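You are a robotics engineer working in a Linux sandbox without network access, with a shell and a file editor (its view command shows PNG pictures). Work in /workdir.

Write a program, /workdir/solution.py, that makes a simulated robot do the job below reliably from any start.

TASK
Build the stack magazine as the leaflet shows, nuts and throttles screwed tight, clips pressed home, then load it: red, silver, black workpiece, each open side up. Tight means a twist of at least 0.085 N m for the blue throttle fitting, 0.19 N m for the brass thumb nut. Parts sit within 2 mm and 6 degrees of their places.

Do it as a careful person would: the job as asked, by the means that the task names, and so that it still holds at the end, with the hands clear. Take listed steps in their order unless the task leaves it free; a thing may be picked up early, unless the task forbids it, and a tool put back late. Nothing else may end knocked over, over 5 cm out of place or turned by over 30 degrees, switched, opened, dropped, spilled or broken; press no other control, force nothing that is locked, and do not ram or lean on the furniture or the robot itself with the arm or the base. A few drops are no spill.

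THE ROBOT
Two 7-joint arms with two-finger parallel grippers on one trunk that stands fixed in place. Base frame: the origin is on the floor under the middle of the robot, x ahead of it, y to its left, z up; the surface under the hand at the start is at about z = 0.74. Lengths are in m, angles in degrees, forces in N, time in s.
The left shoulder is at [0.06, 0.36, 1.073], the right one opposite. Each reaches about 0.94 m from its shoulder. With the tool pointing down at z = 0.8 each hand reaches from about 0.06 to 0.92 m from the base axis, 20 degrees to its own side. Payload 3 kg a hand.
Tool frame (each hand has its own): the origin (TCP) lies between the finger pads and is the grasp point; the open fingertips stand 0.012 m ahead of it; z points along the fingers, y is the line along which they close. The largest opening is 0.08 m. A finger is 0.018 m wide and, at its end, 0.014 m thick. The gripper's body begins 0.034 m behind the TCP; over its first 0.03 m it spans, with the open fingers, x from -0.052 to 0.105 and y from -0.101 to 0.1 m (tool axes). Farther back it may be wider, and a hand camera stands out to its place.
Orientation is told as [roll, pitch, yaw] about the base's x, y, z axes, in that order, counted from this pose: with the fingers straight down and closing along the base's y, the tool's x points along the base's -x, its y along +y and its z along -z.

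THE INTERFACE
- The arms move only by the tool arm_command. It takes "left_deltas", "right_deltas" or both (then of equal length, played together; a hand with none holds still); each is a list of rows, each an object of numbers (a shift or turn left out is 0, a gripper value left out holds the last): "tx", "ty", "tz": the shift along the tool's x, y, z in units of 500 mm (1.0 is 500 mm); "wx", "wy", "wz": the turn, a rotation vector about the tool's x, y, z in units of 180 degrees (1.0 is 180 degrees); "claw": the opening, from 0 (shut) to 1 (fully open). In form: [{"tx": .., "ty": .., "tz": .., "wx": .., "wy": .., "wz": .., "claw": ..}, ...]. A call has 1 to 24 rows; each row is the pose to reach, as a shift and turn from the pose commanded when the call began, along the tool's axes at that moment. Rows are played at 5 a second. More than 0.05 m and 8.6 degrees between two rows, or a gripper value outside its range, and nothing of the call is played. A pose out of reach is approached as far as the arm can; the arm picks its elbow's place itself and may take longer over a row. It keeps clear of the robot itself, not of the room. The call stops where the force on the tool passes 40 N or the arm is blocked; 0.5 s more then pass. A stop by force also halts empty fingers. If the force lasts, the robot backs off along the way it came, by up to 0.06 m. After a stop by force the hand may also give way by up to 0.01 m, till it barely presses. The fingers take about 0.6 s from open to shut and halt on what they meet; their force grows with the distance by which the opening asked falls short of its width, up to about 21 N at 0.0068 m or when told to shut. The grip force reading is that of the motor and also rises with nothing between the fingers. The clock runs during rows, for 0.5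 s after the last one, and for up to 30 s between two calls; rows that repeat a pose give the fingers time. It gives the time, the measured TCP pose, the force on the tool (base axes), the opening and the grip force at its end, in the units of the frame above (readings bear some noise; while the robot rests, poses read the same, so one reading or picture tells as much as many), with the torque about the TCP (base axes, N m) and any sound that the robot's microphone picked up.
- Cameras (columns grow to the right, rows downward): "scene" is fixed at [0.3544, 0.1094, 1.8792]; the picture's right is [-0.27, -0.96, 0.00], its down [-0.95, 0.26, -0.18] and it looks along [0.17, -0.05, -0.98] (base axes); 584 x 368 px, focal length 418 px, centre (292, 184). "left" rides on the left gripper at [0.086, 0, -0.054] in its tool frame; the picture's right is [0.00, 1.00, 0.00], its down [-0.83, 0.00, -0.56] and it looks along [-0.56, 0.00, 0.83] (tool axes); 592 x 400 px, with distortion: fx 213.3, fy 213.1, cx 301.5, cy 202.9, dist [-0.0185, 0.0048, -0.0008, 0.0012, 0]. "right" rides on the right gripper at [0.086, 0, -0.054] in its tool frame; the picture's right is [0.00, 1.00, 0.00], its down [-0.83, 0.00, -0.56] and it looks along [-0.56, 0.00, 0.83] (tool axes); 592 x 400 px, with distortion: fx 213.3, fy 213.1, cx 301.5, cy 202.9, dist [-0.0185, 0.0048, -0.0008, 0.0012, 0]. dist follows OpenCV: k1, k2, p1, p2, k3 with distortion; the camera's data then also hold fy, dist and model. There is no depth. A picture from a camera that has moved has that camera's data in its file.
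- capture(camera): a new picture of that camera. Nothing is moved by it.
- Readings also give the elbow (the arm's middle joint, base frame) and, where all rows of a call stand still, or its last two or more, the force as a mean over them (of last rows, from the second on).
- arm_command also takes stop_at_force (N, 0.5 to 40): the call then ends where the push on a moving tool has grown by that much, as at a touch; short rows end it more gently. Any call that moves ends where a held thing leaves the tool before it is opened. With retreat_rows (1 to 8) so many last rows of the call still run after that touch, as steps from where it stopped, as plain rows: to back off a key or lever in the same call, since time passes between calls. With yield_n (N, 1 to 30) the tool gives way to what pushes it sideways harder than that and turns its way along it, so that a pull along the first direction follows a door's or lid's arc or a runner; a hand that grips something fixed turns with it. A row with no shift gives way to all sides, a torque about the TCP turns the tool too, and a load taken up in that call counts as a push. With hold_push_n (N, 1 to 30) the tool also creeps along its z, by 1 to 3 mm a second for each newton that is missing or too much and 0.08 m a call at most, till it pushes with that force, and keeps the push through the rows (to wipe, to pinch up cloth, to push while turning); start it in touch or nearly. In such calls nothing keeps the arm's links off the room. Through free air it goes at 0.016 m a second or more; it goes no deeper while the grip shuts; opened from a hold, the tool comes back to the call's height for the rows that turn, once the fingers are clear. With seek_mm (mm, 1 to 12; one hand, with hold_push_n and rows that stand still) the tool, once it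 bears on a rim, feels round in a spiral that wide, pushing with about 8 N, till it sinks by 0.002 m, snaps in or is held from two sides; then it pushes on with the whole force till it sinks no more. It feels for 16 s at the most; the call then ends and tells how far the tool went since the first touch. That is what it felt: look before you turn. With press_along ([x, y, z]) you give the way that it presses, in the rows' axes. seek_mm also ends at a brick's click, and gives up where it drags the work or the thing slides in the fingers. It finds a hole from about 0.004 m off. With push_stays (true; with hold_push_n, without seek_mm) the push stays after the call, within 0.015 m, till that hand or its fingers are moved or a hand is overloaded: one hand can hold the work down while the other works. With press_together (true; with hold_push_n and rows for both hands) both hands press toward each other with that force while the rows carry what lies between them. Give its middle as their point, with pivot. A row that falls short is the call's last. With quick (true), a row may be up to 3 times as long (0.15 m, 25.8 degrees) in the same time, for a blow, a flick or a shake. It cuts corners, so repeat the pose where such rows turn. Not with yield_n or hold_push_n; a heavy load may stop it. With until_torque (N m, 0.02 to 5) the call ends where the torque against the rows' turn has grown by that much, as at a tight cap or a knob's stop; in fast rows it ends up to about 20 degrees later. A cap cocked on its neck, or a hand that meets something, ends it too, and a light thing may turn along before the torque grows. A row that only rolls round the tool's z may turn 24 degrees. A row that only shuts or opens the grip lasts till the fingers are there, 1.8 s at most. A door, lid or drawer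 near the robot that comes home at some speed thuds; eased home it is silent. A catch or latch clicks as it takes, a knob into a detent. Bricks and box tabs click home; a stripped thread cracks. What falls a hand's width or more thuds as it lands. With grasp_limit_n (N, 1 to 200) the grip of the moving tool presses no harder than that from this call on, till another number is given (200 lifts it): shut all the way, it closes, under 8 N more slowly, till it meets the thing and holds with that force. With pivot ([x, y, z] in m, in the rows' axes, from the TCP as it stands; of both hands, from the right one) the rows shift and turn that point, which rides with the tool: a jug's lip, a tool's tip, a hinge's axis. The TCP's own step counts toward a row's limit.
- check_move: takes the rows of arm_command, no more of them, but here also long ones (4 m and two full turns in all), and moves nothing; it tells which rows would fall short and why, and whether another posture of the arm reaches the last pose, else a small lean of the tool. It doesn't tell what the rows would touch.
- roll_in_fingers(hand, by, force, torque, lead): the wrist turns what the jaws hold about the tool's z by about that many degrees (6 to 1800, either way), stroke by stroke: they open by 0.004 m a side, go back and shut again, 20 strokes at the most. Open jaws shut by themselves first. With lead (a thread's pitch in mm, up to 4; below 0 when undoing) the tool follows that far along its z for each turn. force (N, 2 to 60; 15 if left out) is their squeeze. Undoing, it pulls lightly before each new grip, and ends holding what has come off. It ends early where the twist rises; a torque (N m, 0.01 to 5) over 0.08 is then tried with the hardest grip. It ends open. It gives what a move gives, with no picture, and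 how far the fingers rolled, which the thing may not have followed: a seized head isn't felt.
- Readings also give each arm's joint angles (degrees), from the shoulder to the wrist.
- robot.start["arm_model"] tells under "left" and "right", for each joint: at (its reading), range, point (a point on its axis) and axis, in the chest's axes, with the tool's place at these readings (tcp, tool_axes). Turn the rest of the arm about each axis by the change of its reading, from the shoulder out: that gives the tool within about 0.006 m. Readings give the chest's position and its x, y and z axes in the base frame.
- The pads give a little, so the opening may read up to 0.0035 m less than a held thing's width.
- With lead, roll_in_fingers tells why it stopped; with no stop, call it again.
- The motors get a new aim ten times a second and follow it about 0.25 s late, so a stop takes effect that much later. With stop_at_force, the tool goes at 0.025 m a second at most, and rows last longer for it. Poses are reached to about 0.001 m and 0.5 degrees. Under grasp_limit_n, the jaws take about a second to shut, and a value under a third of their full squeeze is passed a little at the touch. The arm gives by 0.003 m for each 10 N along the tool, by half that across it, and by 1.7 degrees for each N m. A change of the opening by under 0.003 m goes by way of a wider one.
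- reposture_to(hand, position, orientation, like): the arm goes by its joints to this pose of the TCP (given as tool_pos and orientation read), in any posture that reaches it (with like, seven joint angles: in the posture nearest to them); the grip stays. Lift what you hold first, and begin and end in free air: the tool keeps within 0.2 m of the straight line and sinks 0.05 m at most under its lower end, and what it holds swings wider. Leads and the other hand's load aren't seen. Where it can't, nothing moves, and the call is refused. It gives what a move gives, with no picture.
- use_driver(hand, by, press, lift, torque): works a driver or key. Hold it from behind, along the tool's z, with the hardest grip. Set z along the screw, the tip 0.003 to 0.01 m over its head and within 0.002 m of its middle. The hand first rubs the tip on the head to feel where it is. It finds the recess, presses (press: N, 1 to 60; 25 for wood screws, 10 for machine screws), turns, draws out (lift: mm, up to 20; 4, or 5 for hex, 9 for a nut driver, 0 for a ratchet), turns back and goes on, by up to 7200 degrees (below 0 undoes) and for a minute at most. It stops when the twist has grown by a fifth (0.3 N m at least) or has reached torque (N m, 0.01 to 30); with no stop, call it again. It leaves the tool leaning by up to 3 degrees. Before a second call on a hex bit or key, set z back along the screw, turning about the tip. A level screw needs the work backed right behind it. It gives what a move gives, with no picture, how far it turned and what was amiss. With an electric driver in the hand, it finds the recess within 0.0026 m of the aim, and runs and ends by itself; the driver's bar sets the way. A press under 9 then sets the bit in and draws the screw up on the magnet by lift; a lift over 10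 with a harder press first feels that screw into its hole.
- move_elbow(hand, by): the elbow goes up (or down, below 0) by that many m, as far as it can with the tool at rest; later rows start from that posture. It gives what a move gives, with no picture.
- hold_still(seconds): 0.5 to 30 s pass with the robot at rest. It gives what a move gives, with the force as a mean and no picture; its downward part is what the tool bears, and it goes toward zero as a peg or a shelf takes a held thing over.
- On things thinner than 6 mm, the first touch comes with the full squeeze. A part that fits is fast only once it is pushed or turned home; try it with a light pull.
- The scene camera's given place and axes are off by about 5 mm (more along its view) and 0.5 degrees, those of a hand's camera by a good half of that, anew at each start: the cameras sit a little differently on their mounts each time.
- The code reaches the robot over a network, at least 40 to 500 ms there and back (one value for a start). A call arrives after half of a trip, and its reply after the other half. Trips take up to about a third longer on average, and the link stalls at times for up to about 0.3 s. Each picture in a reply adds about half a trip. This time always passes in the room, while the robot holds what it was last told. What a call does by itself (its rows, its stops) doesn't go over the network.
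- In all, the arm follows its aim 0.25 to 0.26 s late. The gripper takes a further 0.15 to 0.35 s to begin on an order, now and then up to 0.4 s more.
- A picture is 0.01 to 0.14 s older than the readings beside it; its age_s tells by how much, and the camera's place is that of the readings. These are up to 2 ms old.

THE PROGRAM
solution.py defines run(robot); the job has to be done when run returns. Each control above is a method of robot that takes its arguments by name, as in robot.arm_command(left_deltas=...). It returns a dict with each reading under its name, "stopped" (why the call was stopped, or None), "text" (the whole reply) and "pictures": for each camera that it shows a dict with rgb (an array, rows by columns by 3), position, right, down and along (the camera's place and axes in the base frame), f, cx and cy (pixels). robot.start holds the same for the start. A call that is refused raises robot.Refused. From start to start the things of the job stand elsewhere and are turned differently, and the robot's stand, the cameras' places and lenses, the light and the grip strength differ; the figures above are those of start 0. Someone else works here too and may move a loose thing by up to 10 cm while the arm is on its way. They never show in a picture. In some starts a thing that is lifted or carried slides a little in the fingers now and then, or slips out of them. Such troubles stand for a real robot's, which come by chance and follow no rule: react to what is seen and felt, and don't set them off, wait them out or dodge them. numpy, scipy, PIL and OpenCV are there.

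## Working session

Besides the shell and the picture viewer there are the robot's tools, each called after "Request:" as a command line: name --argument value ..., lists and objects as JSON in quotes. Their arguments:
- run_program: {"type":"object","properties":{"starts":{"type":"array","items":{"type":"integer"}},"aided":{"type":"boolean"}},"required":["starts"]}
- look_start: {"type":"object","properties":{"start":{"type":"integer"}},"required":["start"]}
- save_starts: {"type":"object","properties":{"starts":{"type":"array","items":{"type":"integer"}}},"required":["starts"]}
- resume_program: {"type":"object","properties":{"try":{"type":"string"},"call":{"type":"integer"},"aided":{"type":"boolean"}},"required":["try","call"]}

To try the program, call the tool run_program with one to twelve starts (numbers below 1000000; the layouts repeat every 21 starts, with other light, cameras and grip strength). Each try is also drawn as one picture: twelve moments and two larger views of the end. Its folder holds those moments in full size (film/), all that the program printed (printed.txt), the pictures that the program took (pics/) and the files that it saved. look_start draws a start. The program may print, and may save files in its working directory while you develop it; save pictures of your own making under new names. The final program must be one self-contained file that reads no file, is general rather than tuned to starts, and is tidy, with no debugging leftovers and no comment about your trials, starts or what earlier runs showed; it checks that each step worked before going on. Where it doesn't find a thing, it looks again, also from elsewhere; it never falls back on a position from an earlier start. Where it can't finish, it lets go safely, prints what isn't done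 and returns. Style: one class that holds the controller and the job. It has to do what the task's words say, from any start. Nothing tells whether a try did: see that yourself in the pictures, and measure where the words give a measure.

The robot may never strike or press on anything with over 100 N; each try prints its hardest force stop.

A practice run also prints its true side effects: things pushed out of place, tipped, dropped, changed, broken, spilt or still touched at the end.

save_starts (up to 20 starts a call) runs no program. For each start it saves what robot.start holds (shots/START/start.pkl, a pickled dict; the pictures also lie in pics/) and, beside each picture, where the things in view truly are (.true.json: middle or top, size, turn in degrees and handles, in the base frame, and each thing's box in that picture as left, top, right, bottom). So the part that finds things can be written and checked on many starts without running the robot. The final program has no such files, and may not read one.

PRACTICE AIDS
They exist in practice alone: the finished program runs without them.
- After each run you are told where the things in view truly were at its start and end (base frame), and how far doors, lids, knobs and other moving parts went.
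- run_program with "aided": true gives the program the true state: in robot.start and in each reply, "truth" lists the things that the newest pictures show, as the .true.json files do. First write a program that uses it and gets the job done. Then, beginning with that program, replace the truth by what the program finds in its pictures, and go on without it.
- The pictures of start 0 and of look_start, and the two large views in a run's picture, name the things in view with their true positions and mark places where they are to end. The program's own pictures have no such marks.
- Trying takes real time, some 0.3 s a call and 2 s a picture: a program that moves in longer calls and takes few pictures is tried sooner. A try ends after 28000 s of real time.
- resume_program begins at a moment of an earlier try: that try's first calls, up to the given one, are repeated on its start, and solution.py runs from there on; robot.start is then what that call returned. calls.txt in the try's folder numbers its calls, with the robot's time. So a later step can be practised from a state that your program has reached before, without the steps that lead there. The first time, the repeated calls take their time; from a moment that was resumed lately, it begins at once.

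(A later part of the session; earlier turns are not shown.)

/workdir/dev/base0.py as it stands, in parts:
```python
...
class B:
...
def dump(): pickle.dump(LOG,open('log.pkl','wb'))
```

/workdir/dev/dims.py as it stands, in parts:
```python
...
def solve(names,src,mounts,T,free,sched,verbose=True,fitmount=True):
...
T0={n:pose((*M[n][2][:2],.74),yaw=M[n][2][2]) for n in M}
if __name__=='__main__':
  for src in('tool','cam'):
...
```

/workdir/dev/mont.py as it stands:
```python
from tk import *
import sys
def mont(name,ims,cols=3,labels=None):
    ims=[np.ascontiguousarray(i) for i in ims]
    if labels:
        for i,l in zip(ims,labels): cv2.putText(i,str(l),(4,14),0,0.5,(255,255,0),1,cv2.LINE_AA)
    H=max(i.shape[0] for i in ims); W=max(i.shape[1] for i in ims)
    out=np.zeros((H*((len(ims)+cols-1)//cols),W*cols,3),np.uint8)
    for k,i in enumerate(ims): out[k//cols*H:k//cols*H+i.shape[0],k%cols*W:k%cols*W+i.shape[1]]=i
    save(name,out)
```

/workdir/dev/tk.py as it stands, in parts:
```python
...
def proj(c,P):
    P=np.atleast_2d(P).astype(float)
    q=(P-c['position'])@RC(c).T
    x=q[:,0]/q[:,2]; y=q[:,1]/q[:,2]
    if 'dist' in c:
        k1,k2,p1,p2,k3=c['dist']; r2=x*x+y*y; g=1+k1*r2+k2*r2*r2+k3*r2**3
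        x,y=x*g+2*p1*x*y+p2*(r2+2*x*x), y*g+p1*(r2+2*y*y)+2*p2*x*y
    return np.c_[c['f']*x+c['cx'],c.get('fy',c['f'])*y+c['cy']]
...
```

View /workdir/v/a.png

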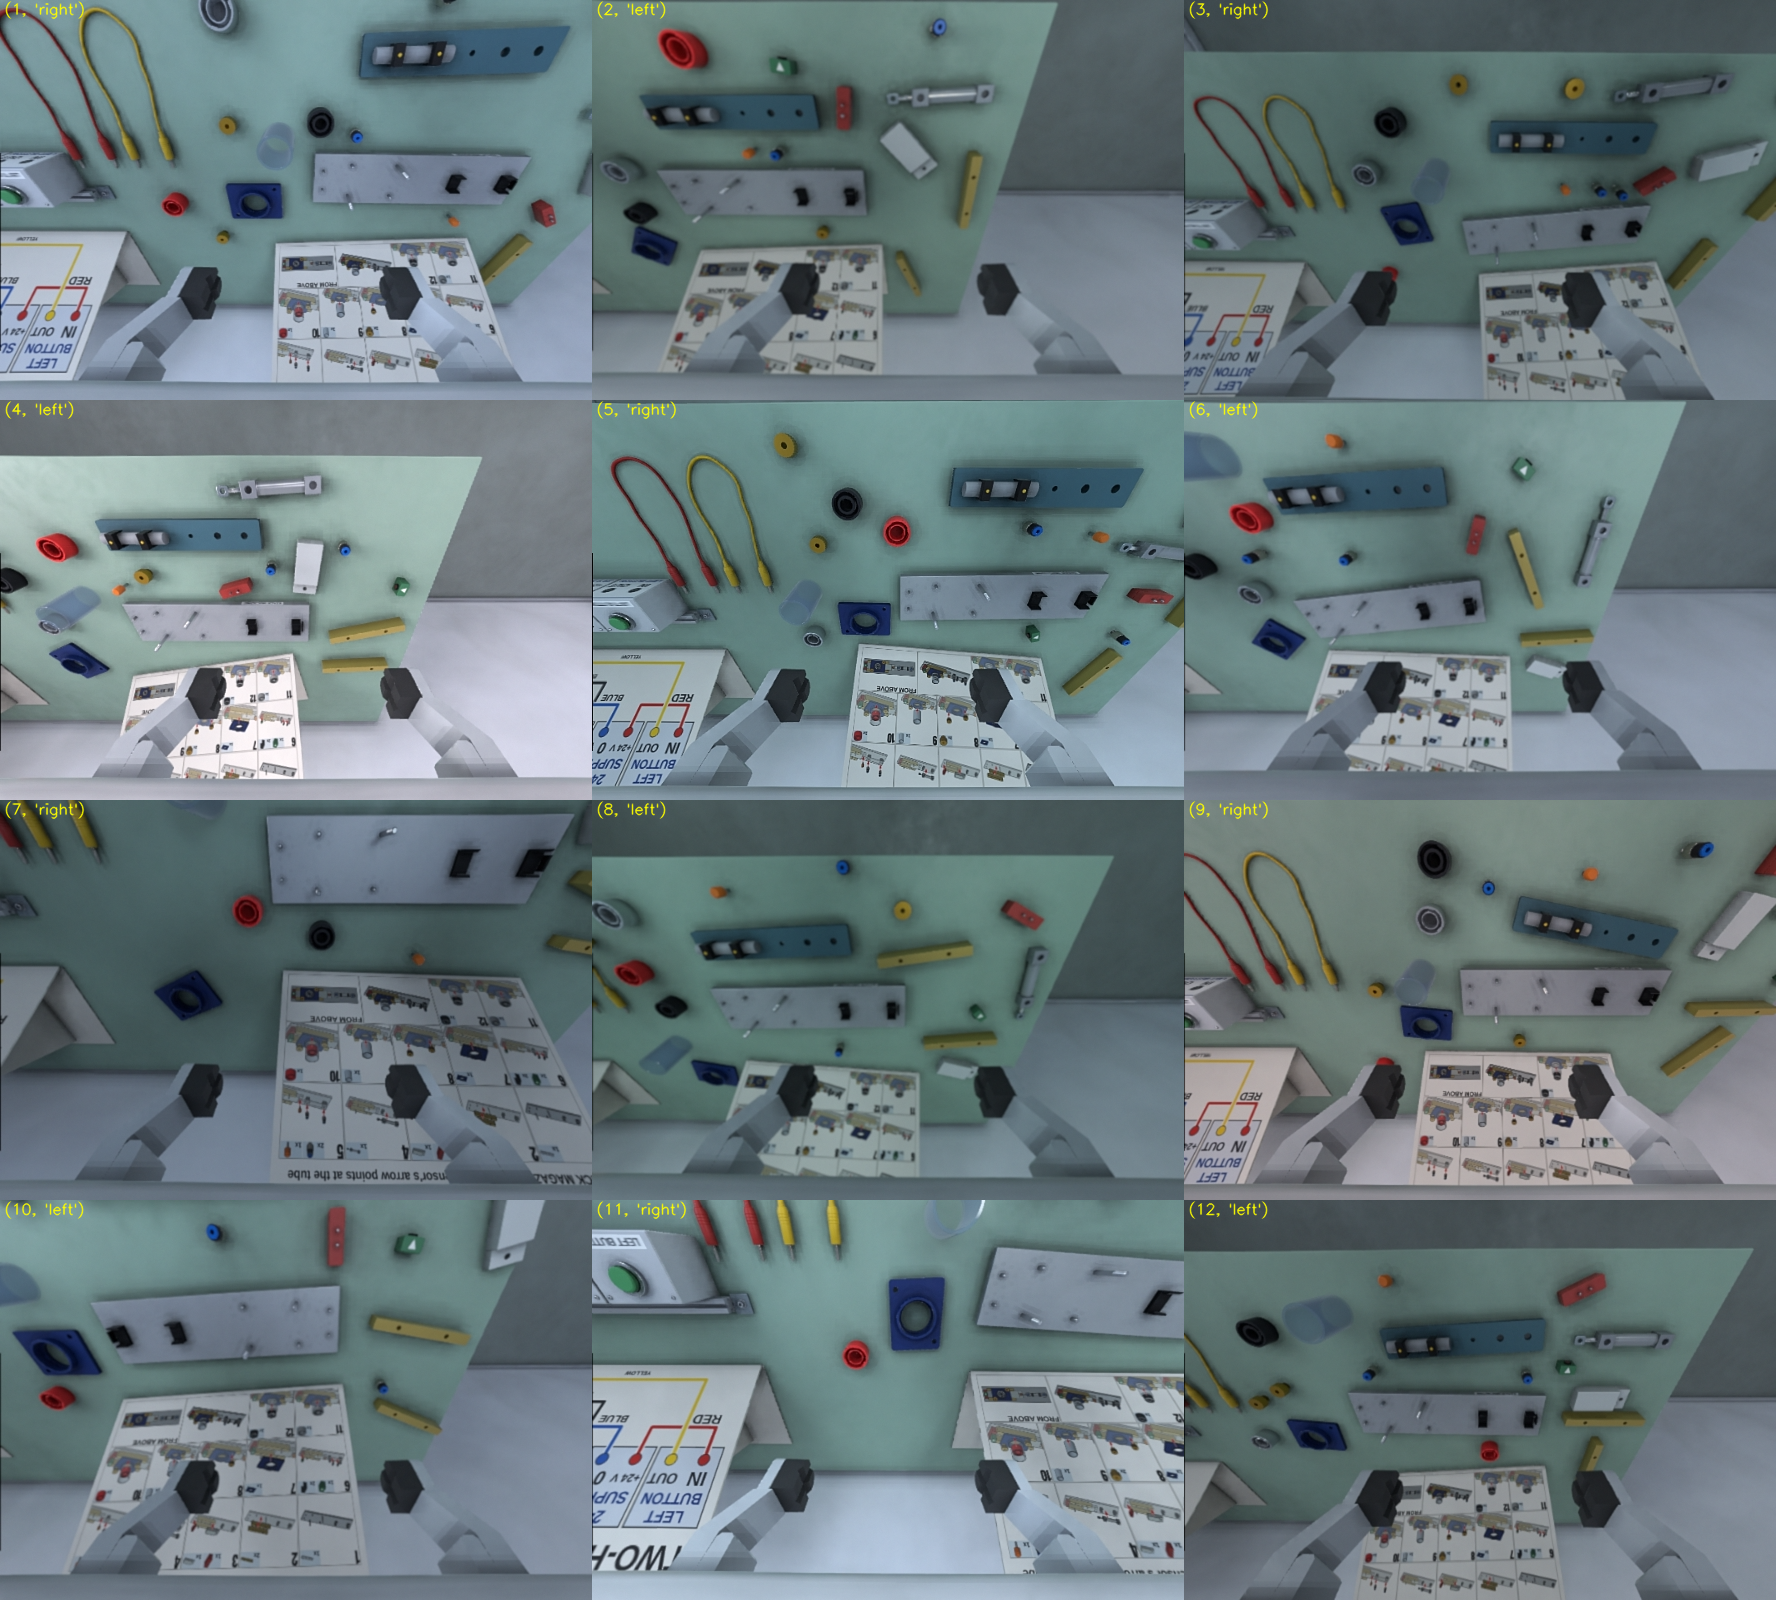

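```bash
mkdir -p /workdir/dev/src && cd /workdir/dev && cat > src/a_geom.py <<'EOF'
"""Builds the stack magazine of the leaflet and loads it, guided by the two hand cameras and by touch."""
from itertools import product
from types import SimpleNamespace as Record

import cv2
import numpy as np
from numpy.linalg import inv, norm
from scipy.spatial.transform import Rotation

MM = 1e-3
AXES = np.eye(3)
UP = AXES[2]
HANDS = ("left", "right")
TABLE = 0.74
DOWN = np.diag([-1.0, 1.0, -1.0, 1.0])


# ---------------------------------------------------------------- poses (4 x 4, in m and degrees)

def pose(point=(0, 0, 0), rotation=AXES):
    result = np.eye(4)
    result[:3, :3], result[:3, 3] = rotation, point
    return result


def shift(x=0.0, y=0.0, z=0.0):
    return pose((x, y, z))


def turn(axis, degrees):
    return pose(rotation=Rotation.from_euler(axis, degrees, degrees=True).as_matrix())


def twist(step):
    return pose(step[:3], Rotation.from_rotvec(step[3:]).as_matrix())


def untwist(frame):
    return np.r_[frame[:3, 3], Rotation.from_matrix(frame[:3, :3]).as_rotvec()]


def apply(frame, points):
    return points @ frame[:3, :3].T + frame[:3, 3]


def heading(frame):
    return np.degrees(np.arctan2(frame[1, 0] - frame[0, 1], frame[0, 0] + frame[1, 1]))


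def angle(frame):
    return np.degrees(norm(untwist(frame)[3:]))


def wrap(degrees, period=360):
    return (degrees + period / 2) % period - period / 2


MOUNT = pose((0.086, 0, -0.0537), Rotation.from_matrix([[0, -0.827, -0.562], [1, 0, 0], [0, -0.562, 0.827]]).as_matrix())


# ---------------------------------------------------------------- shapes (given in mm)

def solid(form, low, high, colour, axis=2, sharp=1.0):
    low, high = np.array(low) * MM, np.array(high) * MM
    return Record(form=form, low=np.minimum(low, high), high=np.maximum(low, high), colour=colour, axis=axis,
                  sharp=sharp)


def box(x0, x1, y0, y1, z0, z1, colour=None, sharp=1.0):
    return solid("box", (x0, y0, z0), (x1, y1, z1), colour, sharp=sharp)


def rod(x, y, radius, z0, z1, colour, sharp=1.0):
    return solid("rod", (x - radius, y - radius, z0), (x + radius, y + radius, z1), colour, sharp=sharp)


def bar(x0, x1, z, radius, colour, sharp=1.0):
    return solid("rod", (x0, -radius, z - radius), (x1, radius, z + radius), colour, 0, sharp)


def ring(x, y, z, radius, colour=None, sharp=1.0):
    """The rim of a hole or of a spot on a level face."""
    return solid("ring", (x - radius, y - radius, z), (x + radius, y + radius, z), colour, sharp=sharp)


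def outline(shape, eye, step):
    """Points on the edges that face the eye, with their tangents and their worth for a fit."""
    found = []

    def line(a, b, worth):
        length = norm(b - a)
        count, inset = int(length / step + 1.37), min(0.0012 / length, 0.3)
        along = inset + (np.arange(count) + 0.5) / count * (1 - 2 * inset)
        found.append((a + along[:, None] * (b - a), np.tile((b - a) / length, (count, 1)), np.full(count, worth)))

    for s in shape:
        middle, half = (s.low + s.high) / 2, (s.high - s.low) / 2
        if s.form == "box":
            for k, a, b in product(range(3), (-1, 1), (-1, 1)):
                i, j = (k + 1) % 3, (k + 2) % 3
                edge = middle + AXES[i] * half * a + AXES[j] * half * b
                sight = (eye - edge) / norm(eye - edge)
                facing = sight[i] * a, sight[j] * b
                if max(facing) > 0.06:
                    line(edge - AXES[k] * half, edge + AXES[k] * half, s.sharp * (0.4 if min(facing) > 0 else 1))
            continue
        k, i, j = s.axis, (s.axis + 1) % 3, (s.axis + 2) % 3
        phase = np.linspace(0, 2 * np.pi, max(int(2 * np.pi * half[i] / step), 12), endpoint=False)
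        spokes = np.outer(np.cos(phase), AXES[i]) + np.outer(np.sin(phase), AXES[j])
        for end in (1,) if s.form == "ring" else (-1, 1):
            rim = middle + AXES[k] * half * end + half[i] * spokes
            cap, side = (eye - rim)[:, k] * end > 0, np.sum((eye - rim) * spokes, 1) > 0
            worth = cap if s.form == "ring" else np.where(cap & side, 0.4, cap | side)
            found.append((rim, np.cross(AXES[k], spokes), worth * s.sharp))
        across = (eye - middle) * (1 - AXES[k])
        if s.form == "rod" and norm(across) > 1.3 * half[i]:
            near, across = half[i] / norm(across), across / norm(across)
            for side in (-1, 1):
                edge = middle + half[i] * (near * across + side * np.sqrt(1 - near ** 2) * np.cross(AXES[k], across))
                line(edge - AXES[k] * half, edge + AXES[k] * half, s.sharp)
    points, tangents, worth = (np.concatenate(column) for column in zip(*found))
    return points[worth > 0], tangents[worth > 0], worth[worth > 0]


def trace(shape, origin, rays):
    """How many lengths of each ray lie before the shape (inf if it misses), and which solid it meets."""
    rays = np.where(np.abs(rays) < 1e-12, 1e-12, rays)
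    depth, which = np.full(len(rays), np.inf), np.full(len(rays), -1)
    for index, s in enumerate(shape):
        if s.form == "ring" and not s.colour:
            continue
        skin = np.array([1e-4, 1e-4, -1e-4 if s.form == "ring" else 1e-4])
        a, b = (s.low + skin - origin) / rays, (s.high - skin - origin) / rays
        enter, leave = np.minimum(a, b).max(1), np.maximum(a, b).min(1)
        if s.form != "box":
            plane = [(s.axis + 1) % 3, (s.axis + 2) % 3]
            offset, slope = (origin - (s.low + s.high) / 2)[..., plane], rays[:, plane]
            radius = (s.high - s.low)[plane[0]] / 2 - 1e-4
            square, mixed = np.sum(slope * slope, 1), np.sum(slope * offset, 1)
            spread = mixed ** 2 - square * (np.sum(offset * offset, -1) - radius ** 2)
            root = np.sqrt(np.maximum(spread, 0))
            enter = np.maximum(enter, (-mixed - root) / square)
            leave = np.where(spread > 0, np.minimum(leave, (-mixed + root) / square), -1)
        hit = (leave > enter) & (leave > 0) & (enter <= depth)
        depth[hit], which[hit] = enter[hit], index
    return depth, which


def hidden(shape, eye, points):
    rays = points - eye
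    return trace(shape, eye, rays)[0] < 1 - 0.0006 / norm(rays, axis=1)


def gripper(gap):
    """The fingers at this opening and the body behind them, in the tool frame."""
    shape = [box(-36, 33, -101, 101, -90, -35.5)]
    for side in (-1, 1):
        for inner, outer, half, z0, z1 in ((-2.5, 15.5, 10.5, -12, 13), (2, 22, 11.5, -25, -12), (4, 28, 12.5, -40, -25)):
            shape.append(box(-half, half, side * (gap * 500 + inner), side * (gap * 500 + outer), z0, z1))
    return shape


def plate_shape():
    shape = [box(-180, 180, -48, 48, 3.5, 13.2, "grey"), box(-168.3, -165.8, -8.7, 8.7, 13.2, 26.5, "black")]
    for u in (-154, -66):
        shape.append(box(u - 8.7, u + 8.7, -11.8, 11.8, 13.2, 20.2, "black"))
        shape += [box(u - 8.7, u + 8.7, side * 11.8, side * 14.7, 13.2, 30, "black") for side in (-1, 1)]
    for side in (-1, 1):
        shape += [rod(80 + side * 38, side * 29.5, 2.7, 13.2, 60.5, "steel", 0.5),
                  rod(80 - side * 38, side * 29.5, 2.7, 13.2, 22, "steel", 0.5),
                  rod(165, side * 18, 2.1, 13.2, 20.7, "steel", 0.5)]
    return shape


SHAPES = {
    "plate": plate_shape(),
    "holder": [box(-190, 60, -24, 24, 0, 13.8, "teal"), bar(-47, 47, 25, 9, "grey")],
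    "rail": [box(-74.5, 74.5, -8, 8, 0, 27, "gold"), ring(-38, 0, 27, 3.4), ring(38, 0, 27, 3.4)],
    "stop": [box(-9, 9, -27.8, 27.8, 0, 24, "red"), rod(0, -7, 1.8, 24, 30.5, "steel"), rod(0, 7, 1.8, 24, 30.5, "steel")],
    "pusher": [box(-25.7, 48, -20.5, 20.5, 0, 21.5, "white"), box(-48, -25.7, -20.5, 20.5, 0, 13.2, "white"),
               ring(-38, 0, 13.2, 3.4, "black")],
    "cylinder": [box(-55, -33, -11, 11, 0, 22, "grey"), box(33, 55, -11, 11, 0, 22, "grey"), bar(-33, 33, 11, 9, "steel"),
                 bar(55, 74, 11, 2.8, "steel", 0.5), box(74, 90, -7, 7, 8, 14.4, "steel"), ring(82, 0, 14.4, 3.5),
                 ring(-44, 0, 22, 4.9), ring(44, 0, 22, 4.9)],
    "throttle": [rod(0, 0, 4.5, 0, 6, "steel", 0.5), rod(0, 0, 8, 6, 20, "steel", 0.5), rod(0, 0, 7.5, 20, 32.2, "black"),
                 rod(0, 0, 6.4, 32.2, 35, "blue"), ring(0, 0, 35, 2.2)],
    "pin": [rod(0, 0, 6.8, 17.5, 31, "orange"), rod(0, 0, 2.6, 0, 17.5, "steel", 0.5)],
    "sensor": [box(-7.7, 7.7, -12.6, 12.6, 0, 24.3, "green"), bar(-11, -7.7, 14.5, 6, "black", 0.5),
               ring(1, 0, 24.3, 2.8, "white", 0)],
    "reed": [box(-5.6, 5.6, -11.6, 11.6, 13.3, 22.4, "black"), box(-5.6, 5.6, 9, 11.9, 0, 13.3, "black", 0.5),
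             box(-5.6, 5.6, -11.9, -9, 0, 13.3, "black", 0.5), ring(0, 0, 22.9, 1.9, "gold")],
    "bridge": [box(-51, 51, -39, 39, 0, 7.7, "navy"), rod(0, 0, 29, 7.7, 20, "navy"), ring(0, 0, 20, 25.5),
               ring(38, 29.5, 7.7, 3.6), ring(-38, -29.5, 7.7, 3.6)],
    "nut": [rod(0, 0, 12.1, 9, 21, "brass"), rod(0, 0, 7.6, 0, 9, "brass"), ring(0, 0, 21, 3.2)],
    "tube": [rod(0, 0, 24.8, 0, 70, "clear"), ring(0, 0, 70, 21.6)],
    **{f"{name} workpiece": [rod(0, 0, 19.8, 0, 25, colour), ring(0, 0, 25, 16.9)]
       for name, colour in (("red", "red"), ("silver", "steel"), ("black", "black"))},
}


# ---------------------------------------------------------------- pictures

def project(view, points):
    """Pixels of points given in the camera's frame."""
    depth = np.maximum(points[..., 2], 1e-4)
    x, y = np.clip(points[..., 0] / depth, -3, 3), np.clip(points[..., 1] / depth, -3, 3)
    k1, k2, p1, p2, k3 = view.dist
    r2 = x * x + y * y
    gain = 1 + r2 * (k1 + r2 * (k2 + r2 * k3))
    return np.stack([view.fx * (x * gain + 2 * p1 * x * y + p2 * (r2 + 2 * x * x)) + view.cx,
                     view.fy * (y * gain + p1 * (r2 + 2 * y * y) + 2 * p2 * x * y) + view.cy], -1)


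def sample(image, pixels, smooth=cv2.INTER_LINEAR):
    pixels = pixels.astype(np.float32)
    return cv2.remap(image, pixels[..., 0], pixels[..., 1], smooth, borderMode=cv2.BORDER_REPLICATE)


def find_edges(view, pixels, normals, reach):
    """The offset along each normal of the best colour edge near it, and that edge's contrast."""
    steps = np.arange(-reach - 1.5, reach + 1.51, 0.5)
    lines = pixels[:, None] + steps[None, :, None] * normals[:, None]
    along = (normals[:, ::-1] * [1, -1])[:, None]
    profile = sum(sample(view.image, lines + k * along, cv2.INTER_CUBIC) for k in (-1, 0, 1)) / 3
    slope, steps = (profile[:, 3:] - profile[:, :-3]) / 1.5, (steps[4:-1] + steps[1:-4]) / 2
    light = slope.mean(2)
    contrast = np.sqrt(light ** 2 + 3 * ((slope - light[..., None]) ** 2).sum(2))
    contrast /= profile.mean((1, 2))[:, None] + 0.5 * view.level
    before, here, after = contrast[:, :-2], contrast[:, 1:-1], contrast[:, 2:]
    offsets = steps + 0.25 * (before - after) / np.minimum(before - 2 * here + after, -1e-9)
    merit = np.where((here >= before) & (here > after), here * np.exp(-0.5 * (steps / (0.6 * reach)) ** 2), 0)
    best = np.arange(len(merit)), merit.argmax(1)
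    return np.where(merit[best] > 0, offsets[best], 0), np.where(merit[best] > 0, here[best], 0)
EOF
cat > c1.py <<'EOF'
from mont import *
exec(open('src/a_geom.py').read())
NAMES={'plate':'plate','rail':'rail','pusher':'pusher','link pin':'pin','end stop':'stop','bridge':'bridge','tube':'tube','red workpiece':'red workpiece','silver workpiece':'silver workpiece','black workpiece':'black workpiece','cylinder':'cylinder','throttle':'throttle','reed':'reed','nut':'nut','sensor':'sensor'}
def kind(n):
    for k in NAMES:
        if k in n: return NAMES[k]
def tpose(t):
    k=kind(t['name']); T=shift(*t['centre'][:2],.761 if k=='reed' else .74)@turn('z',t['yaw'])
    return T@shift(-.0175) if k=='cylinder' else T
def mkview(l,src='cam'):
    p=l['pic']; C=pose(p['position'],Rotation.from_matrix(np.array([p['right'],p['down'],p['along']]).T).as_matrix())
    tool=C@inv(MOUNT)
    t2=pose(l['pos'],Rotation.from_euler('xyz',l['ori'],degrees=True).as_matrix())@DOWN
    if src=='tool': tool=t2
    if src=='mix': tool=tool@twist(untwist(inv(tool)@t2)/2)
    img=cv2.GaussianBlur(p['rgb'].astype(np.float32),(0,0),.6)
    return Record(hand=l['hand'],tool=tool,t2=t2,image=img,rgb=p['rgb'],level=float(np.median(img)),fx=p['f'],fy=p['fy'],cx=p['cx'],cy=p['cy'],dist=p['dist'],gap=l['gap'],tag=l.get('tag'))
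def measure(v,mount,shape,T,reach,far=.4):
    X=inv(v.tool@mount)@T; eye=inv(X)[:3,3]; d=norm(X[:3,3])
    if X[2,3]<0.02 or d>far+.1: return
    P,t,w=outline(shape,eye,max(.0015,d*.016)); Q=apply(X,P); uv=project(v,Q)
    ok=(Q[:,2]>.03)&(uv[:,0]>8)&(uv[:,0]<584)&(uv[:,1]>8)&(uv[:,1]<392)&(Q[:,2]<far)
    ok&=~hidden(shape,eye,P)&~hidden(gripper(v.gap),mount[:3,3],apply(mount,Q))
    if ok.sum()<5: return
    P,t,w,Q,uv=P[ok],t[ok],w[ok],Q[ok],uv[ok]
    d=project(v,Q+1e-4*t@X[:3,:3].T)-uv; nn=d[:,::-1]*[1,-1]; nn/=norm(nn,axis=1)[:,None]+1e-12
    g=np.stack([np.sum((project(v,Q+1e-5*e)-uv)*nn,1)/1e-5 for e in AXES],1)
    r,s=find_edges(v,uv,nn,reach); w=w*np.minimum(s/.08,1)**2/(1+(r/(.25*reach))**2)
    go=g@X[:3,:3]
    return r,w,np.c_[go,np.cross(P,go)],-np.c_[g,np.cross(Q,g)]
def bundle(V,parts,mounts,sched):
    n=12+3*len(parts)
    for reach in sched:
        A=np.zeros((n,n)); B=np.zeros(n); ss=sw=0
        for i,p in enumerate(parts):
            for v in V:
                m=measure(v,mounts[v.hand],SHAPES[p.kind],p.T,reach)
                if m is None: continue
                r,w,Jo,Jm=m; h=6*HANDS.index(v.hand); ix=np.r_[h:h+6,12+3*i:15+3*i]; J=np.c_[Jm,Jo[:,[0,1,5]]]
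                A[np.ix_(ix,ix)]+=J.T@(J*w[:,None]); B[ix]+=J.T@(w*r); ss+=np.sum(w*r*r); sw+=w.sum()
        x=np.linalg.solve(A+np.diag([1e5,1e5,1e5,1e3,1e3,1e3]*2+[1e5,1e5,1e2]*len(parts)),B)
        for k,h in enumerate(HANDS): mounts[h]=mounts[h]@twist(x[6*k:6*k+6])
        for i,p in enumerate(parts): p.T=p.T@twist(np.r_[x[12+3*i:14+3*i],0,0,0,x[14+3*i]])
    return np.sqrt(ss/sw),sw
if __name__=='__main__':
  TR=pickle.load(open('truth.pkl','rb'))
  for k in range(1,13):
    D=pickle.load(open(f'../runs/006_start{k}/log.pkl','rb'))
    for src in('cam','tool','mix') if k<4 else ('mix',):
        V=[mkview(l,src) for l in D['log']]
        parts=[Record(kind=kind(t['name']),T=tpose(t),T0=tpose(t)) for t in D['truth'] if kind(t['name'])]
        mounts={h:MOUNT.copy() for h in HANDS}
        big=[p for p in parts if p.kind in('plate','rail','bridge','pusher','stop','red workpiece','black workpiece')]
        bundle(V,big,mounts,[10,10,10,6,6,4,4]); q=bundle(V,big,mounts,[2.5,2.5,2.5])
        print(k,src,np.round(q,3),[np.round(untwist(inv(MOUNT)@mounts[h])*[1e3,1e3,1e3,57.3,57.3,57.3],2).tolist() for h in HANDS],'max dev',np.round(max(norm((p.T-p.T0)[:3,3]) for p in big)*1e3,1),flush=True)
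    bundle(V,parts,mounts,[4,4,2.5,2.5])
    pickle.dump((mounts,parts),open(f'cal{k}.pkl','wb'))
    print('   ',[(p.kind,np.round(norm((p.T-p.T0)[:3,3])*1e3,1)) for p in parts if norm((p.T-p.T0)[:3,3])>.0012], len(parts),[t['name'] for t in D['truth'] if not kind(t['name'])], {t['foot_top_z'][0] for t in D['truth']})
EOF
export OMP_NUM_THREADS=1 OPENBLAS_NUM_THREADS=1; time python c1.py
```

```text
1 cam [3.870000e-01 4.437581e+03] [[0.0, -1.24, 4.87, 0.09, 0.11, -0.02], [1.32, -1.14, -2.27, -0.02, -0.11, -0.04]] max dev 0.8
1 tool [3.870000e-01 4.437933e+03] [[0.31, -1.26, 4.92, 0.16, 0.07, -0.0], [1.18, -1.0, -2.58, -0.01, -0.1, 0.02]] max dev 1.4
1 mix [3.840000e-01 4.462617e+03] [[0.16, -1.25, 4.89, 0.12, 0.09, -0.01], [1.25, -1.07, -2.42, -0.01, -0.11, -0.01]] max dev 1.1
    [] 18 [] {0.74, 0.761}
2 cam [4.190000e-01 4.110707e+03] [[-2.61, 1.11, -2.81, -0.02, 0.17, -0.21], [-0.79, 2.12, 5.22, 0.11, 0.16, -0.07]] max dev 1.1
2 tool [4.220000e-01 4.078451e+03] [[-2.72, 1.02, -2.75, -0.0, 0.16, -0.22], [-0.54, 2.38, 4.95, 0.1, 0.06, -0.03]] max dev 0.8
2 mix [4.12000e-01 4.15217e+03] [[-2.7, 1.05, -2.8, -0.01, 0.17, -0.21], [-0.67, 2.29, 5.1, 0.11, 0.11, -0.05]] max dev 0.7
    [('sensor', np.float64(2.1))] 18 [] {0.74, 0.761}
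3 cam [4.110000e-01 3.680469e+03] [[1.35, 2.02, 2.49, -0.05, 0.44, -0.1], [3.51, -1.57, 1.8, 0.09, -0.04, -0.42]] max dev 2.8
3 tool [4.080000e-01 3.685679e+03] [[1.16, 1.59, 2.83, -0.1, 0.44, -0.03], [3.36, -1.91, 1.76, 0.06, -0.09, -0.18]] max dev 3.5
3 mix [3.980000e-01 3.746354e+03] [[1.25, 1.8, 2.66, -0.07, 0.44, -0.07], [3.42, -1.75, 1.78, 0.08, -0.06, -0.3]] max dev 3.1
    [('red workpiece', np.float64(2.9))] 16 [] {0.74, 0.761}
4 mix [3.830000e-01 4.305436e+03] [[-1.43, -2.17, -5.37, -0.03, 0.34, 0.02], [2.69, -2.08, 6.97, 0.19, -0.07, -0.32]] max dev 1.4
    [('bridge', np.float64(1.3)), ('red workpiece', np.float64(1.3))] 16 [] {0.74, 0.761}
5 mix [3.520000e-01 4.497227e+03] [[1.51, -1.4, -1.03, -0.01, 0.09, 0.38], [3.24, -0.67, -1.58, 0.38, -0.23, 0.25]] max dev 0.9
    [('sensor', np.float64(1.4))] 17 [] {0.74, 0.761}
6 mix [3.960000e-01 3.922495e+03] [[0.66, 1.0, -3.59, -0.25, 0.19, 0.06], [-2.71, 0.94, -2.09, -0.12, -0.01, -0.08]] max dev 1.0
    [] 16 [] {0.74, 0.761}
7 mix [3.830000e-01 4.513356e+03] [[3.2, -1.81, -0.81, -0.3, 0.11, -0.26], [0.16, 0.82, 0.67, -0.13, -0.43, -0.06]] max dev 0.8
    [('sensor', np.float64(1.7))] 17 [] {0.74, 0.761}
8 mix [3.990000e-01 3.341198e+03] [[-0.34, -0.32, -4.13, 0.18, -0.23, -0.25], [-1.24, -0.27, -5.45, -0.07, 0.12, -0.04]] max dev 1.7
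    [('sensor', np.float64(1.8))] 18 ['yellow plug', 'small parts holder'] {0.74, 0.761}
9 mix [3.860000e-01 4.402013e+03] [[-2.51, 1.0, -0.06, -0.07, 0.4, 0.33], [-0.13, 1.25, 0.91, 0.04, -0.02, 0.01]] max dev 1.7
    [('red workpiece', np.float64(1.3))] 16 [] {0.74, 0.761}
10 mix [4.050000e-01 4.083517e+03] [[1.14, 2.3, -0.1, -0.25, 0.08, 0.14], [0.48, 2.51, 1.76, -0.07, 0.32, -0.33]] max dev 0.7Traceback (most recent call last):
  File "/workdir/dev/c1.py", line 58, in <module>
    print('   ',[(p.kind,np.round(norm((p.T-p.T0)[:3,3])*1e3,1)) for p in parts if norm((p.T-p.T0)[:3,3])>.0012], len(parts),[t['name'] for t in D['truth'] if not kind(t['name'])], {t['foot_top_z'][0] for t in D['truth']})
                                                                                                                                                                                      ~^^^^^^^^^^^^^^
KeyError: 'foot_top_z'

real	0m46.153s
user	0m45.727s
sys	0m0.264s
```

```bash
cd /workdir/dev && export OMP_NUM_THREADS=1 OPENBLAS_NUM_THREADS=1; sed -i "s/, {t\['foot_top_z'\]\[0\] for t in D\['truth'\]})/)/; s/for k in range(1,13):/for k in range(10,13):/" c1.py && python c1.py && cat > c2.py <<'EOF'
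from c1 import *
import collections
def tone(v):
    """log colour relative to the table around each pixel"""
    L=np.log(v.image+4)
    small=L[::4,::4]; ch=np.stack([small[...,1]-small[...,0],small[...,1]-small[...,2]],-1)
    H,xe,ye=np.histogram2d(ch[...,0].ravel(),ch[...,1].ravel(),bins=[np.arange(.08,.5,.01),np.arange(-.15,.35,.01)])
    H=cv2.GaussianBlur(H,(0,0),1.5); i,j=np.unravel_index(H.argmax(),H.shape); c=np.array([xe[i],ye[j]])+.005
    m=(norm(ch-c,axis=-1)<.05).astype(np.float32)
    g=np.median(small[m>0],0)
    loc=(cv2.GaussianBlur(small*m[...,None],(0,0),10)+.003*g)/(cv2.GaussianBlur(m,(0,0),10)[...,None]+.003)
    return L-cv2.resize(loc.astype(np.float32),L.shape[1::-1]),c,g
S=collections.defaultdict(list)
for k in range(1,13):
    D=pickle.load(open(f'../runs/006_start{k}/log.pkl','rb')); mounts,parts=pickle.load(open(f'cal{k}.pkl','rb'))
    V=[mkview(l,'mix') for l in D['log']]; cs=[]
    for v in V:
        F,c,g=tone(v); cs.append(np.r_[c,g[1]]); C=v.tool@mounts[v.hand]
        uv=np.stack(np.meshgrid(np.arange(592),np.arange(270)),-1).reshape(-1,1,2).astype(np.float32)
        n=cv2.undistortPoints(uv,np.array([[v.fx,0,v.cx],[0,v.fy,v.cy],[0,0,1]]),np.array(v.dist))[:,0]; rays=np.c_[n,np.ones(len(n))]
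        for p in parts:
            X=inv(p.T)@C; q=inv(X)[:3,3]
            if q[2]<.05 or norm(q)>.45: continue
            u=project(v,q); rad=213*(.2 if p.kind=='plate' else .1)/q[2]
            sel=np.where(norm(uv[:,0]-u,axis=1)<rad)[0]
            if not len(sel): continue
            d,w=trace(SHAPES[p.kind],X[:3,3],rays[sel]@X[:3,:3].T)
            for i,s in enumerate(SHAPES[p.kind]):
                if not s.colour: continue
                M=np.zeros(270*592,np.uint8); M[sel[w==i]]=1; M=cv2.erode(M.reshape(270,592),np.ones((3,3)))>0
                if M.sum(): f=F[:270][M]; S[p.kind,s.colour].append(np.c_[f[np.random.permutation(len(f))[:60]],np.full(min(60,len(f)),k)])
        f=F[:270].reshape(-1,3); S['all','all'].append(np.c_[f[np.random.permutation(len(f))[:600]],np.full(600,k)])
    cs=np.array(cs); print(k,np.round(cs[0:12:2].mean(0),2),np.round(cs[0:12:2].std(0),3),np.round(cs[1:12:2].mean(0),2),np.round(cs[1:12:2].std(0),3))
S={k:np.concatenate(x) for k,x in S.items()}
pickle.dump(S,open('col.pkl','wb'))
for k,f in S.items():
    g=np.c_[f[:,0]-f[:,1],f[:,2]-f[:,1],f[:,:3].mean(1)]
    print(k,len(f),*[np.round(np.percentile(g[:,i],[5,50,95]),2) for i in range(3)])
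EOF
time python c2.py
```

```text
10 mix [4.050000e-01 4.083517e+03] [[1.14, 2.3, -0.1, -0.25, 0.08, 0.14], [0.48, 2.51, 1.76, -0.07, 0.32, -0.33]] max dev 0.7
    [('sensor', np.float64(1.6))] 18 ['left hand button', 'leaflet']
11 mix [3.900000e-01 4.119323e+03] [[0.84, -1.28, -1.51, 0.13, 0.02, -0.14], [0.43, 2.96, -0.35, -0.07, -0.21, -0.2]] max dev 0.6
    [] 16 []
12 mix [3.980000e-01 4.254546e+03] [[0.28, -0.39, 4.5, -0.02, -0.32, 0.02], [0.61, -0.42, -2.01, -0.05, -0.17, -0.05]] max dev 1.4
    [('bridge', np.float64(1.3)), ('silver workpiece', np.float64(1.5)), ('sensor', np.float64(1.7))] 17 []
1 [ 0.15 -0.08  4.97] [0.047 0.041 0.197] [ 0.16 -0.08  4.95] [0.077 0.058 0.038]
2 [ 0.1  -0.06  4.76] [0.024 0.019 0.195] [ 0.21 -0.01  4.72] [0.045 0.038 0.145]
3 [ 0.1  -0.07  4.7 ] [0.024 0.019 0.2  ] [0.22 0.   4.55] [0.047 0.033 0.131]
4 [0.15 0.04 5.13] [0.005 0.    0.041] [ 0.16 -0.01  4.93] [0.041 0.038 0.162]
5 [ 0.2  -0.06  5.02] [0.062 0.044 0.151] [ 0.24 -0.01  4.78] [0.047 0.033 0.139]
6 [ 0.12 -0.06  4.8 ] [0.05  0.041 0.179] [ 0.22 -0.01  4.81] [0.046 0.032 0.117]
7 [ 0.2  -0.11  4.9 ] [0.066 0.052 0.095] [ 0.21 -0.05  4.64] [0.066 0.054 0.072]
8 [ 0.21 -0.01  4.73] [0.057 0.051 0.165] [ 0.23 -0.01  4.88] [0.045 0.03  0.159]
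9 [ 0.16 -0.11  4.76] [0.05  0.043 0.209] [0.13 0.06 4.82] [0.    0.    0.045]
10 [ 0.11 -0.09  4.88] [0.056 0.043 0.056] [0.22 0.03 4.8 ] [0.    0.    0.067]
11 [ 0.17 -0.08  5.09] [0.077 0.053 0.079] [ 0.14 -0.06  5.1 ] [0.073 0.047 0.045]
12 [ 0.16 -0.    4.6 ] [0.05  0.038 0.109] [ 0.19 -0.02  4.64] [0.059 0.046 0.137]
('rail', 'gold') 6438 [0.06 0.19 0.29] [-0.63 -0.51 -0.36] [-0.74 -0.24  0.17]
('throttle', 'steel') 5273 [-0.06  0.04  0.11] [-0.12 -0.05  0.01] [-0.67 -0.48 -0.25]
('throttle', 'black') 4858 [-0.3   0.    0.09] [0.07 0.17 0.49] [-1.73 -1.44 -0.99]
('throttle', 'blue') 6111 [-1.35 -0.82 -0.29] [0.54 0.71 0.93] [-1.42 -0.52 -0.14]
('reed', 'black') 11900 [-0.15  0.05  0.18] [-0.09  0.12  0.2 ] [-2.23 -1.41 -0.22]
('sensor', 'green') 2220 [-0.5  -0.36 -0.14] [-0.31 -0.2  -0.1 ] [-1.16 -0.48 -0.04]
('all', 'all') 129600 [-0.14  0.    0.18] [-0.11  0.    0.13] [-0.54  0.02  0.43]
('silver workpiece', 'steel') 3360 [-0.03  0.09  0.15] [0.01 0.11 0.16] [-0.92 -0.33  0.29]
('black workpiece', 'black') 3300 [-0.08  0.08  0.17] [0.06 0.16 0.3 ] [-2.69 -1.59 -0.96]
('cylinder', 'grey') 5700 [-0.06  0.03  0.13] [-0.01  0.06  0.14] [-0.81 -0.11  0.27]
('cylinder', 'steel') 6179 [-0.07  0.05  0.15] [-0.02  0.07  0.13] [-0.52  0.03  0.49]
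('pusher', 'white') 6548 [-0.02  0.08  0.14] [-0.02  0.06  0.1 ] [-0.41  0.13  0.5 ]
('pusher', 'black') 379 [-0.1   0.08  0.12] [0.   0.09 0.14] [-1.32 -0.84 -0.54]
('stop', 'red') 4036 [0.61 0.91 1.06] [-0.1   0.01  0.06] [-1.14 -0.5  -0.22]
('sensor', 'black') 341 [-0.4  -0.01  0.59] [-0.2  -0.02  0.1 ] [-2.08 -1.28 -0.72]
('sensor', 'white') 256 [0.02 0.16 0.17] [-0.05  0.07  0.08] [0.43 0.6  0.68]
('bridge', 'navy') 6722 [-0.44 -0.17  0.  ] [0.02 0.7  0.96] [-1.86 -0.97 -0.51]
('tube', 'clear') 4200 [-0.1  -0.01  0.05] [0.01 0.13 0.21] [-0.31 -0.14  0.08]
('red workpiece', 'red') 3480 [1.09 1.56 2.46] [-0.    0.11  0.25] [-2.02 -0.92 -0.33]
('pin', 'orange') 3413 [0.55 0.73 0.79] [-0.81 -0.62 -0.37] [-0.81 -0.28  0.03]
('pin', 'steel') 745 [-0.08 -0.03  0.17] [-0.1  -0.    0.02] [-0.8  -0.62 -0.38]
('nut', 'brass') 930 [0.2  0.33 0.45] [-1.38 -0.89 -0.67] [-1.61 -0.43 -0.13]
('plate', 'grey') 6600 [0.   0.13 0.14] [0.   0.12 0.13] [-0.02  0.2   0.35]
('plate', 'black') 25583 [-0.03  0.1   0.16] [0.07 0.17 0.25] [-2.4  -1.6  -1.05]
('plate', 'steel') 11797 [-0.    0.12  0.16] [0.01 0.12 0.15] [-0.51 -0.16  0.42]
('reed', 'gold') 211 [0.3  0.33 0.36] [-1.07 -0.81 -0.58] [-0.38 -0.11  0.26]
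('stop', 'steel') 787 [0.21 0.4  0.92] [0.02 0.08 0.11] [-0.9  -0.32  0.37]
real	0m34.021s
user	0m33.615s
sys	0m0.207s
```

```bash
cd /workdir/dev && export OMP_NUM_THREADS=1 OPENBLAS_NUM_THREADS=1; python - <<'EOF'
s=open('c2.py').read()
a=s.index('def tone'); b=s.index('S=collections')
s=s[:a]+'''def chroma(v):
    L=np.log(v.image+4); return np.dstack([L[...,0]-L[...,1],L[...,2]-L[...,1],L.mean(2)])
def tint(V):
    G=np.array(list(product(np.arange(.4,.85,.006),np.arange(-.45,.35,.006),[TABLE]))); out=[]
    for v in V:
        Q=apply(inv(v.tool@MOUNT),G); uv=project(v,Q); ok=(Q[:,2]>0)&(uv[:,0]>0)&(uv[:,0]<590)&(uv[:,1]>0)&(uv[:,1]<260)
        if ok.any(): out.append(sample(chroma(v),uv[ok][:,None])[:,0])
    f=np.concatenate(out); f=f[f[:,0]+f[:,1]<np.percentile(f[:,0]+f[:,1],50)]; c=np.median(f,0)
    f=np.concatenate(out)
    for _ in range(3): c=f[norm(f[:,:2]-c[:2],axis=1)<.04].mean(0)
    return c
def tone(v,c):
    F=chroma(v)-c; small=F[::4,::4]
    m=(norm(small[...,:2],axis=-1)<.05).astype(np.float32)
    loc=(cv2.GaussianBlur(small[...,2]*m,(0,0),10))/(cv2.GaussianBlur(m,(0,0),10)+.003)
    F[...,2]-=cv2.resize(loc.astype(np.float32),F.shape[1::-1])
    return F,c[:2],c[1:]
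'''+s[b:]
s=s.replace("cs=[]\n","cs=[]; TI={h:tint([v for v in V if v.hand==h]) for h in HANDS}\n").replace("tone(v);","tone(v,TI[v.hand]);")
s=s.replace("    for v in V:\n        F,c","    parts+=[Record(kind='holder',T=p.T@shift(0,0,-.021)) for p in parts if p.kind=='reed'][:1]\n    for v in V:\n        F,c")
open('c2.py','w').write(s)
EOF
python c2.py
```

```text
1 [-0.25  0.01  4.91] [0. 0. 0.] [-0.24  0.02  4.8 ] [0. 0. 0.]
2 [-0.23 -0.05  4.64] [0. 0. 0.] [-0.24 -0.02  4.73] [0. 0. 0.]
3 [-0.23 -0.03  4.61] [0. 0. 0.] [-0.25 -0.03  4.56] [0. 0. 0.]
4 [-0.15 -0.04  5.03] [0. 0. 0.] [-0.19 -0.02  4.97] [0. 0. 0.]
5 [-0.29  0.    4.91] [0. 0. 0.] [-0.28 -0.01  4.78] [0. 0. 0.]
6 [-0.22 -0.02  4.78] [0. 0. 0.] [-0.25 -0.01  4.84] [0. 0. 0.]
7 [-0.3   0.03  4.62] [0. 0. 0.] [-0.25  0.01  4.47] [0. 0. 0.]
8 [-0.29 -0.06  4.69] [0. 0. 0.] [-0.27 -0.01  4.9 ] [0. 0. 0.]
9 [-0.26  0.02  4.71] [0. 0. 0.] [-0.14 -0.06  4.73] [0. 0. 0.]
10 [-0.23 -0.01  4.68] [0. 0. 0.] [-0.23 -0.03  4.69] [0. 0. 0.]
11 [-0.28  0.02  4.83] [0. 0. 0.] [-0.24 -0.01  4.83] [0. 0. 0.]
12 [-0.21 -0.03  4.61] [0. 0. 0.] [-0.23 -0.01  4.62] [0. 0. 0.]
('rail', 'gold') 6438 [0.51 0.73 0.79] [-0.22  0.29  0.65] [-0.33 -0.09  0.02]
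('throttle', 'steel') 5273 [0.04 0.08 0.12] [-0.62 -0.44 -0.25] [-0.22 -0.16 -0.06]
('throttle', 'black') 4858 [-0.77 -0.15 -0.03] [-1.97 -1.67 -1.23] [-0.52 -0.41 -0.26]
('throttle', 'blue') 6111 [-2.23 -1.53 -0.85] [-2.36 -1.24 -0.77] [-0.56 -0.2   0.04]
('reed', 'black') 11900 [-0.3  -0.07  0.22] [-2.41 -1.57 -0.33] [-0.72 -0.42  0.01]
('sensor', 'green') 2220 [-0.22 -0.15 -0.02] [-0.97 -0.24  0.  ] [-0.59 -0.31 -0.09]
('holder', 'teal') 5090 [-0.45 -0.35 -0.05] [-1.64 -0.67 -0.29] [-0.47 -0.15 -0.02]
('holder', 'grey') 4166 [-0.4  -0.03  0.04] [-2.06 -0.54 -0.07] [-0.59 -0.09  0.09]
('all', 'all') 129600 [-0.07  0.01  0.14] [-0.65  0.01  0.36] [-0.15  0.01  0.22]
('silver workpiece', 'steel') 3360 [-0.1  -0.03  0.06] [-1.1  -0.43  0.16] [-0.24 -0.07  0.17]
('black workpiece', 'black') 3300 [-0.28 -0.09  0.01] [-2.95 -1.76 -1.1 ] [-0.79 -0.46 -0.24]
('cylinder', 'grey') 5700 [-0.08 -0.01  0.03] [-0.91 -0.19  0.17] [-0.21  0.06  0.18]
('cylinder', 'steel') 6179 [-0.12 -0.    0.1 ] [-0.61 -0.05  0.4 ] [-0.14  0.09  0.24]
('pusher', 'white') 6548 [0.01 0.04 0.07] [-0.38  0.26  0.43] [-0.05  0.19  0.24]
('pusher', 'black') 379 [-0.11 -0.02  0.04] [-1.28 -0.89 -0.58] [-0.36 -0.2  -0.1 ]
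('stop', 'red') 4036 [0.65 0.93 1.05] [-1.08 -0.51 -0.33] [-0.08  0.19  0.24]
('sensor', 'black') 341 [-0.26 -0.01  0.54] [-2.03 -1.25 -0.63] [-0.77 -0.44 -0.18]
('sensor', 'white') 256 [0.09 0.09 0.11] [0.44 0.53 0.61] [0.23 0.28 0.31]
('bridge', 'navy') 6722 [-1.37 -0.86 -0.03] [-2.75 -1.62 -0.53] [-0.46 -0.16 -0.04]
('tube', 'clear') 4200 [-0.25 -0.15 -0.01] [-0.5  -0.28 -0.06] [-0.06 -0.    0.06]
('red workpiece', 'red') 3480 [1.05 1.47 2.28] [-2.2  -1.05 -0.46] [0.08 0.28 0.38]
('pin', 'orange') 3413 [0.98 1.36 1.55] [-0.23  0.3   0.48] [-0.22 -0.05  0.06]
('pin', 'steel') 745 [-0.07 -0.03  0.25] [-0.8  -0.6  -0.39] [-0.28 -0.21 -0.12]
('nut', 'brass') 930 [0.95 1.24 1.75] [-0.51  0.39  0.73] [-0.85 -0.29 -0.17]
('plate', 'grey') 6600 [-0.01  0.01  0.04] [-0.11  0.08  0.25] [0.09 0.15 0.21]
('plate', 'black') 25583 [-0.21 -0.07  0.01] [-2.61 -1.77 -1.19] [-0.71 -0.44 -0.26]
('plate', 'steel') 11797 [-0.04 -0.01  0.06] [-0.63 -0.27  0.33] [-0.08  0.03  0.23]
('reed', 'gold') 211 [0.9  1.14 1.43] [0.39 0.73 0.9 ] [-0.32 -0.2  -0.01]
('stop', 'steel') 787 [0.13 0.34 0.86] [-0.97 -0.4   0.29] [-0.01  0.06  0.23]
```

```bash
cd /workdir/dev && python -c "
import pickle,numpy as np
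S=pickle.load(open('col.pkl','rb'))
for k,f in S.items():
    print(k,len(f),*[np.round(np.percentile(f[:,i],[5,25,50,75,95]),2) for i in range(3)])
"
```

```text
('rail', 'gold') 6438 [0.16 0.21 0.27 0.29 0.3 ] [-0.56 -0.49 -0.45 -0.42 -0.33] [-0.69 -0.46 -0.13 -0.02  0.2 ]
('throttle', 'steel') 5273 [0.01 0.03 0.04 0.07 0.11] [-0.06 -0.05 -0.04 -0.02  0.02] [-0.65 -0.55 -0.48 -0.41 -0.27]
('throttle', 'black') 4858 [-0.27 -0.07  0.01  0.05  0.09] [0.08 0.13 0.17 0.3  0.51] [-1.74 -1.56 -1.44 -1.29 -1.01]
('throttle', 'blue') 6111 [-1.32 -0.98 -0.8  -0.61 -0.27] [0.58 0.69 0.73 0.76 0.94] [-1.44 -0.72 -0.52 -0.39 -0.16]
('reed', 'black') 11900 [-0.13 -0.03  0.07  0.14  0.19] [-0.05  0.11  0.13  0.16  0.21] [-2.23 -1.93 -1.44 -1.2  -0.22]
('sensor', 'green') 2220 [-0.44 -0.37 -0.33 -0.27 -0.09] [-0.23 -0.2  -0.18 -0.15 -0.06] [-1.15 -0.85 -0.41 -0.32 -0.09]
('holder', 'teal') 5090 [-0.26 -0.2  -0.16 -0.12  0.02] [0.1  0.17 0.19 0.2  0.21] [-1.42 -0.79 -0.49 -0.31 -0.12]
('holder', 'grey') 4166 [-0.2  -0.06  0.1   0.13  0.15] [0.1  0.12 0.13 0.18 0.2 ] [-1.9  -0.81 -0.39 -0.17  0.04]
('all', 'all') 129600 [-0.02 -0.    0.02  0.13  0.18] [-0.01  0.    0.02  0.08  0.14] [-0.59 -0.18  0.02  0.08  0.41]
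('silver workpiece', 'steel') 3360 [-0.01  0.02  0.09  0.12  0.15] [0.03 0.06 0.11 0.14 0.17] [-0.94 -0.57 -0.35 -0.13  0.25]
('black workpiece', 'black') 3300 [-0.05  0.03  0.08  0.13  0.17] [0.08 0.14 0.17 0.21 0.31] [-2.7  -2.01 -1.6  -1.28 -0.97]
('cylinder', 'grey') 5700 [0.01 0.07 0.12 0.13 0.14] [0.05 0.09 0.12 0.14 0.16] [-0.78 -0.4  -0.07  0.06  0.29]
('cylinder', 'steel') 6179 [-0.02  0.07  0.11  0.13  0.17] [0.05 0.09 0.11 0.13 0.14] [-0.51 -0.11  0.06  0.22  0.48]
('pusher', 'white') 6548 [0.08 0.12 0.13 0.14 0.15] [0.06 0.08 0.09 0.09 0.1 ] [-0.3   0.17  0.34  0.41  0.51]
('pusher', 'black') 379 [-0.01  0.06  0.09  0.11  0.12] [0.06 0.08 0.1  0.12 0.14] [-1.18 -0.96 -0.79 -0.65 -0.49]
('stop', 'red') 4036 [0.67 0.89 0.97 1.02 1.08] [-0.01  0.02  0.04  0.05  0.07] [-1.07 -0.71 -0.46 -0.39 -0.27]
('sensor', 'black') 341 [-0.34 -0.19  0.01  0.12  0.59] [-0.14 -0.08 -0.02  0.04  0.09] [-2.08 -1.51 -1.29 -1.08 -0.69]
('sensor', 'white') 256 [0.15 0.16 0.16 0.16 0.17] [0.05 0.06 0.07 0.07 0.08] [0.49 0.52 0.6  0.63 0.68]
('bridge', 'navy') 6722 [-0.44 -0.24 -0.15 -0.09  0.01] [0.03 0.57 0.71 0.77 0.96] [-1.85 -1.34 -0.93 -0.78 -0.48]
('tube', 'clear') 4200 [-0.05 -0.02 -0.01  0.02  0.06] [0.02 0.13 0.14 0.15 0.22] [-0.31 -0.2  -0.14 -0.08  0.01]
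('red workpiece', 'red') 3480 [1.11 1.41 1.59 1.98 2.49] [0.04 0.09 0.12 0.17 0.26] [-2.01 -1.32 -0.94 -0.67 -0.36]
('pin', 'orange') 3413 [0.62 0.71 0.75 0.78 0.8 ] [-0.76 -0.67 -0.61 -0.51 -0.35] [-0.79 -0.51 -0.29 -0.18 -0.07]
('pin', 'steel') 745 [-0.07 -0.04 -0.02  0.01  0.18] [-0.07 -0.01  0.    0.01  0.02] [-0.8  -0.7  -0.61 -0.54 -0.39]
('nut', 'brass') 930 [0.22 0.28 0.38 0.41 0.46] [-1.39 -0.97 -0.85 -0.78 -0.64] [-1.63 -0.85 -0.43 -0.28 -0.13]
('plate', 'grey') 6600 [0.12 0.13 0.13 0.14 0.15] [0.1  0.11 0.12 0.13 0.13] [0.   0.15 0.2  0.26 0.37]
('plate', 'black') 25583 [0.   0.07 0.1  0.13 0.16] [0.12 0.15 0.17 0.2  0.25] [-2.4  -1.84 -1.59 -1.38 -1.04]
('plate', 'steel') 11797 [0.09 0.11 0.12 0.14 0.16] [0.09 0.11 0.13 0.14 0.15] [-0.49 -0.29 -0.15  0.09  0.43]
('reed', 'gold') 211 [0.32 0.33 0.34 0.35 0.36] [-1.07 -0.87 -0.8  -0.72 -0.58] [-0.39 -0.19 -0.11 -0.02  0.25]
('stop', 'steel') 787 [0.22 0.29 0.41 0.58 0.92] [0.04 0.07 0.08 0.09 0.11] [-0.9  -0.58 -0.31  0.    0.37]
```

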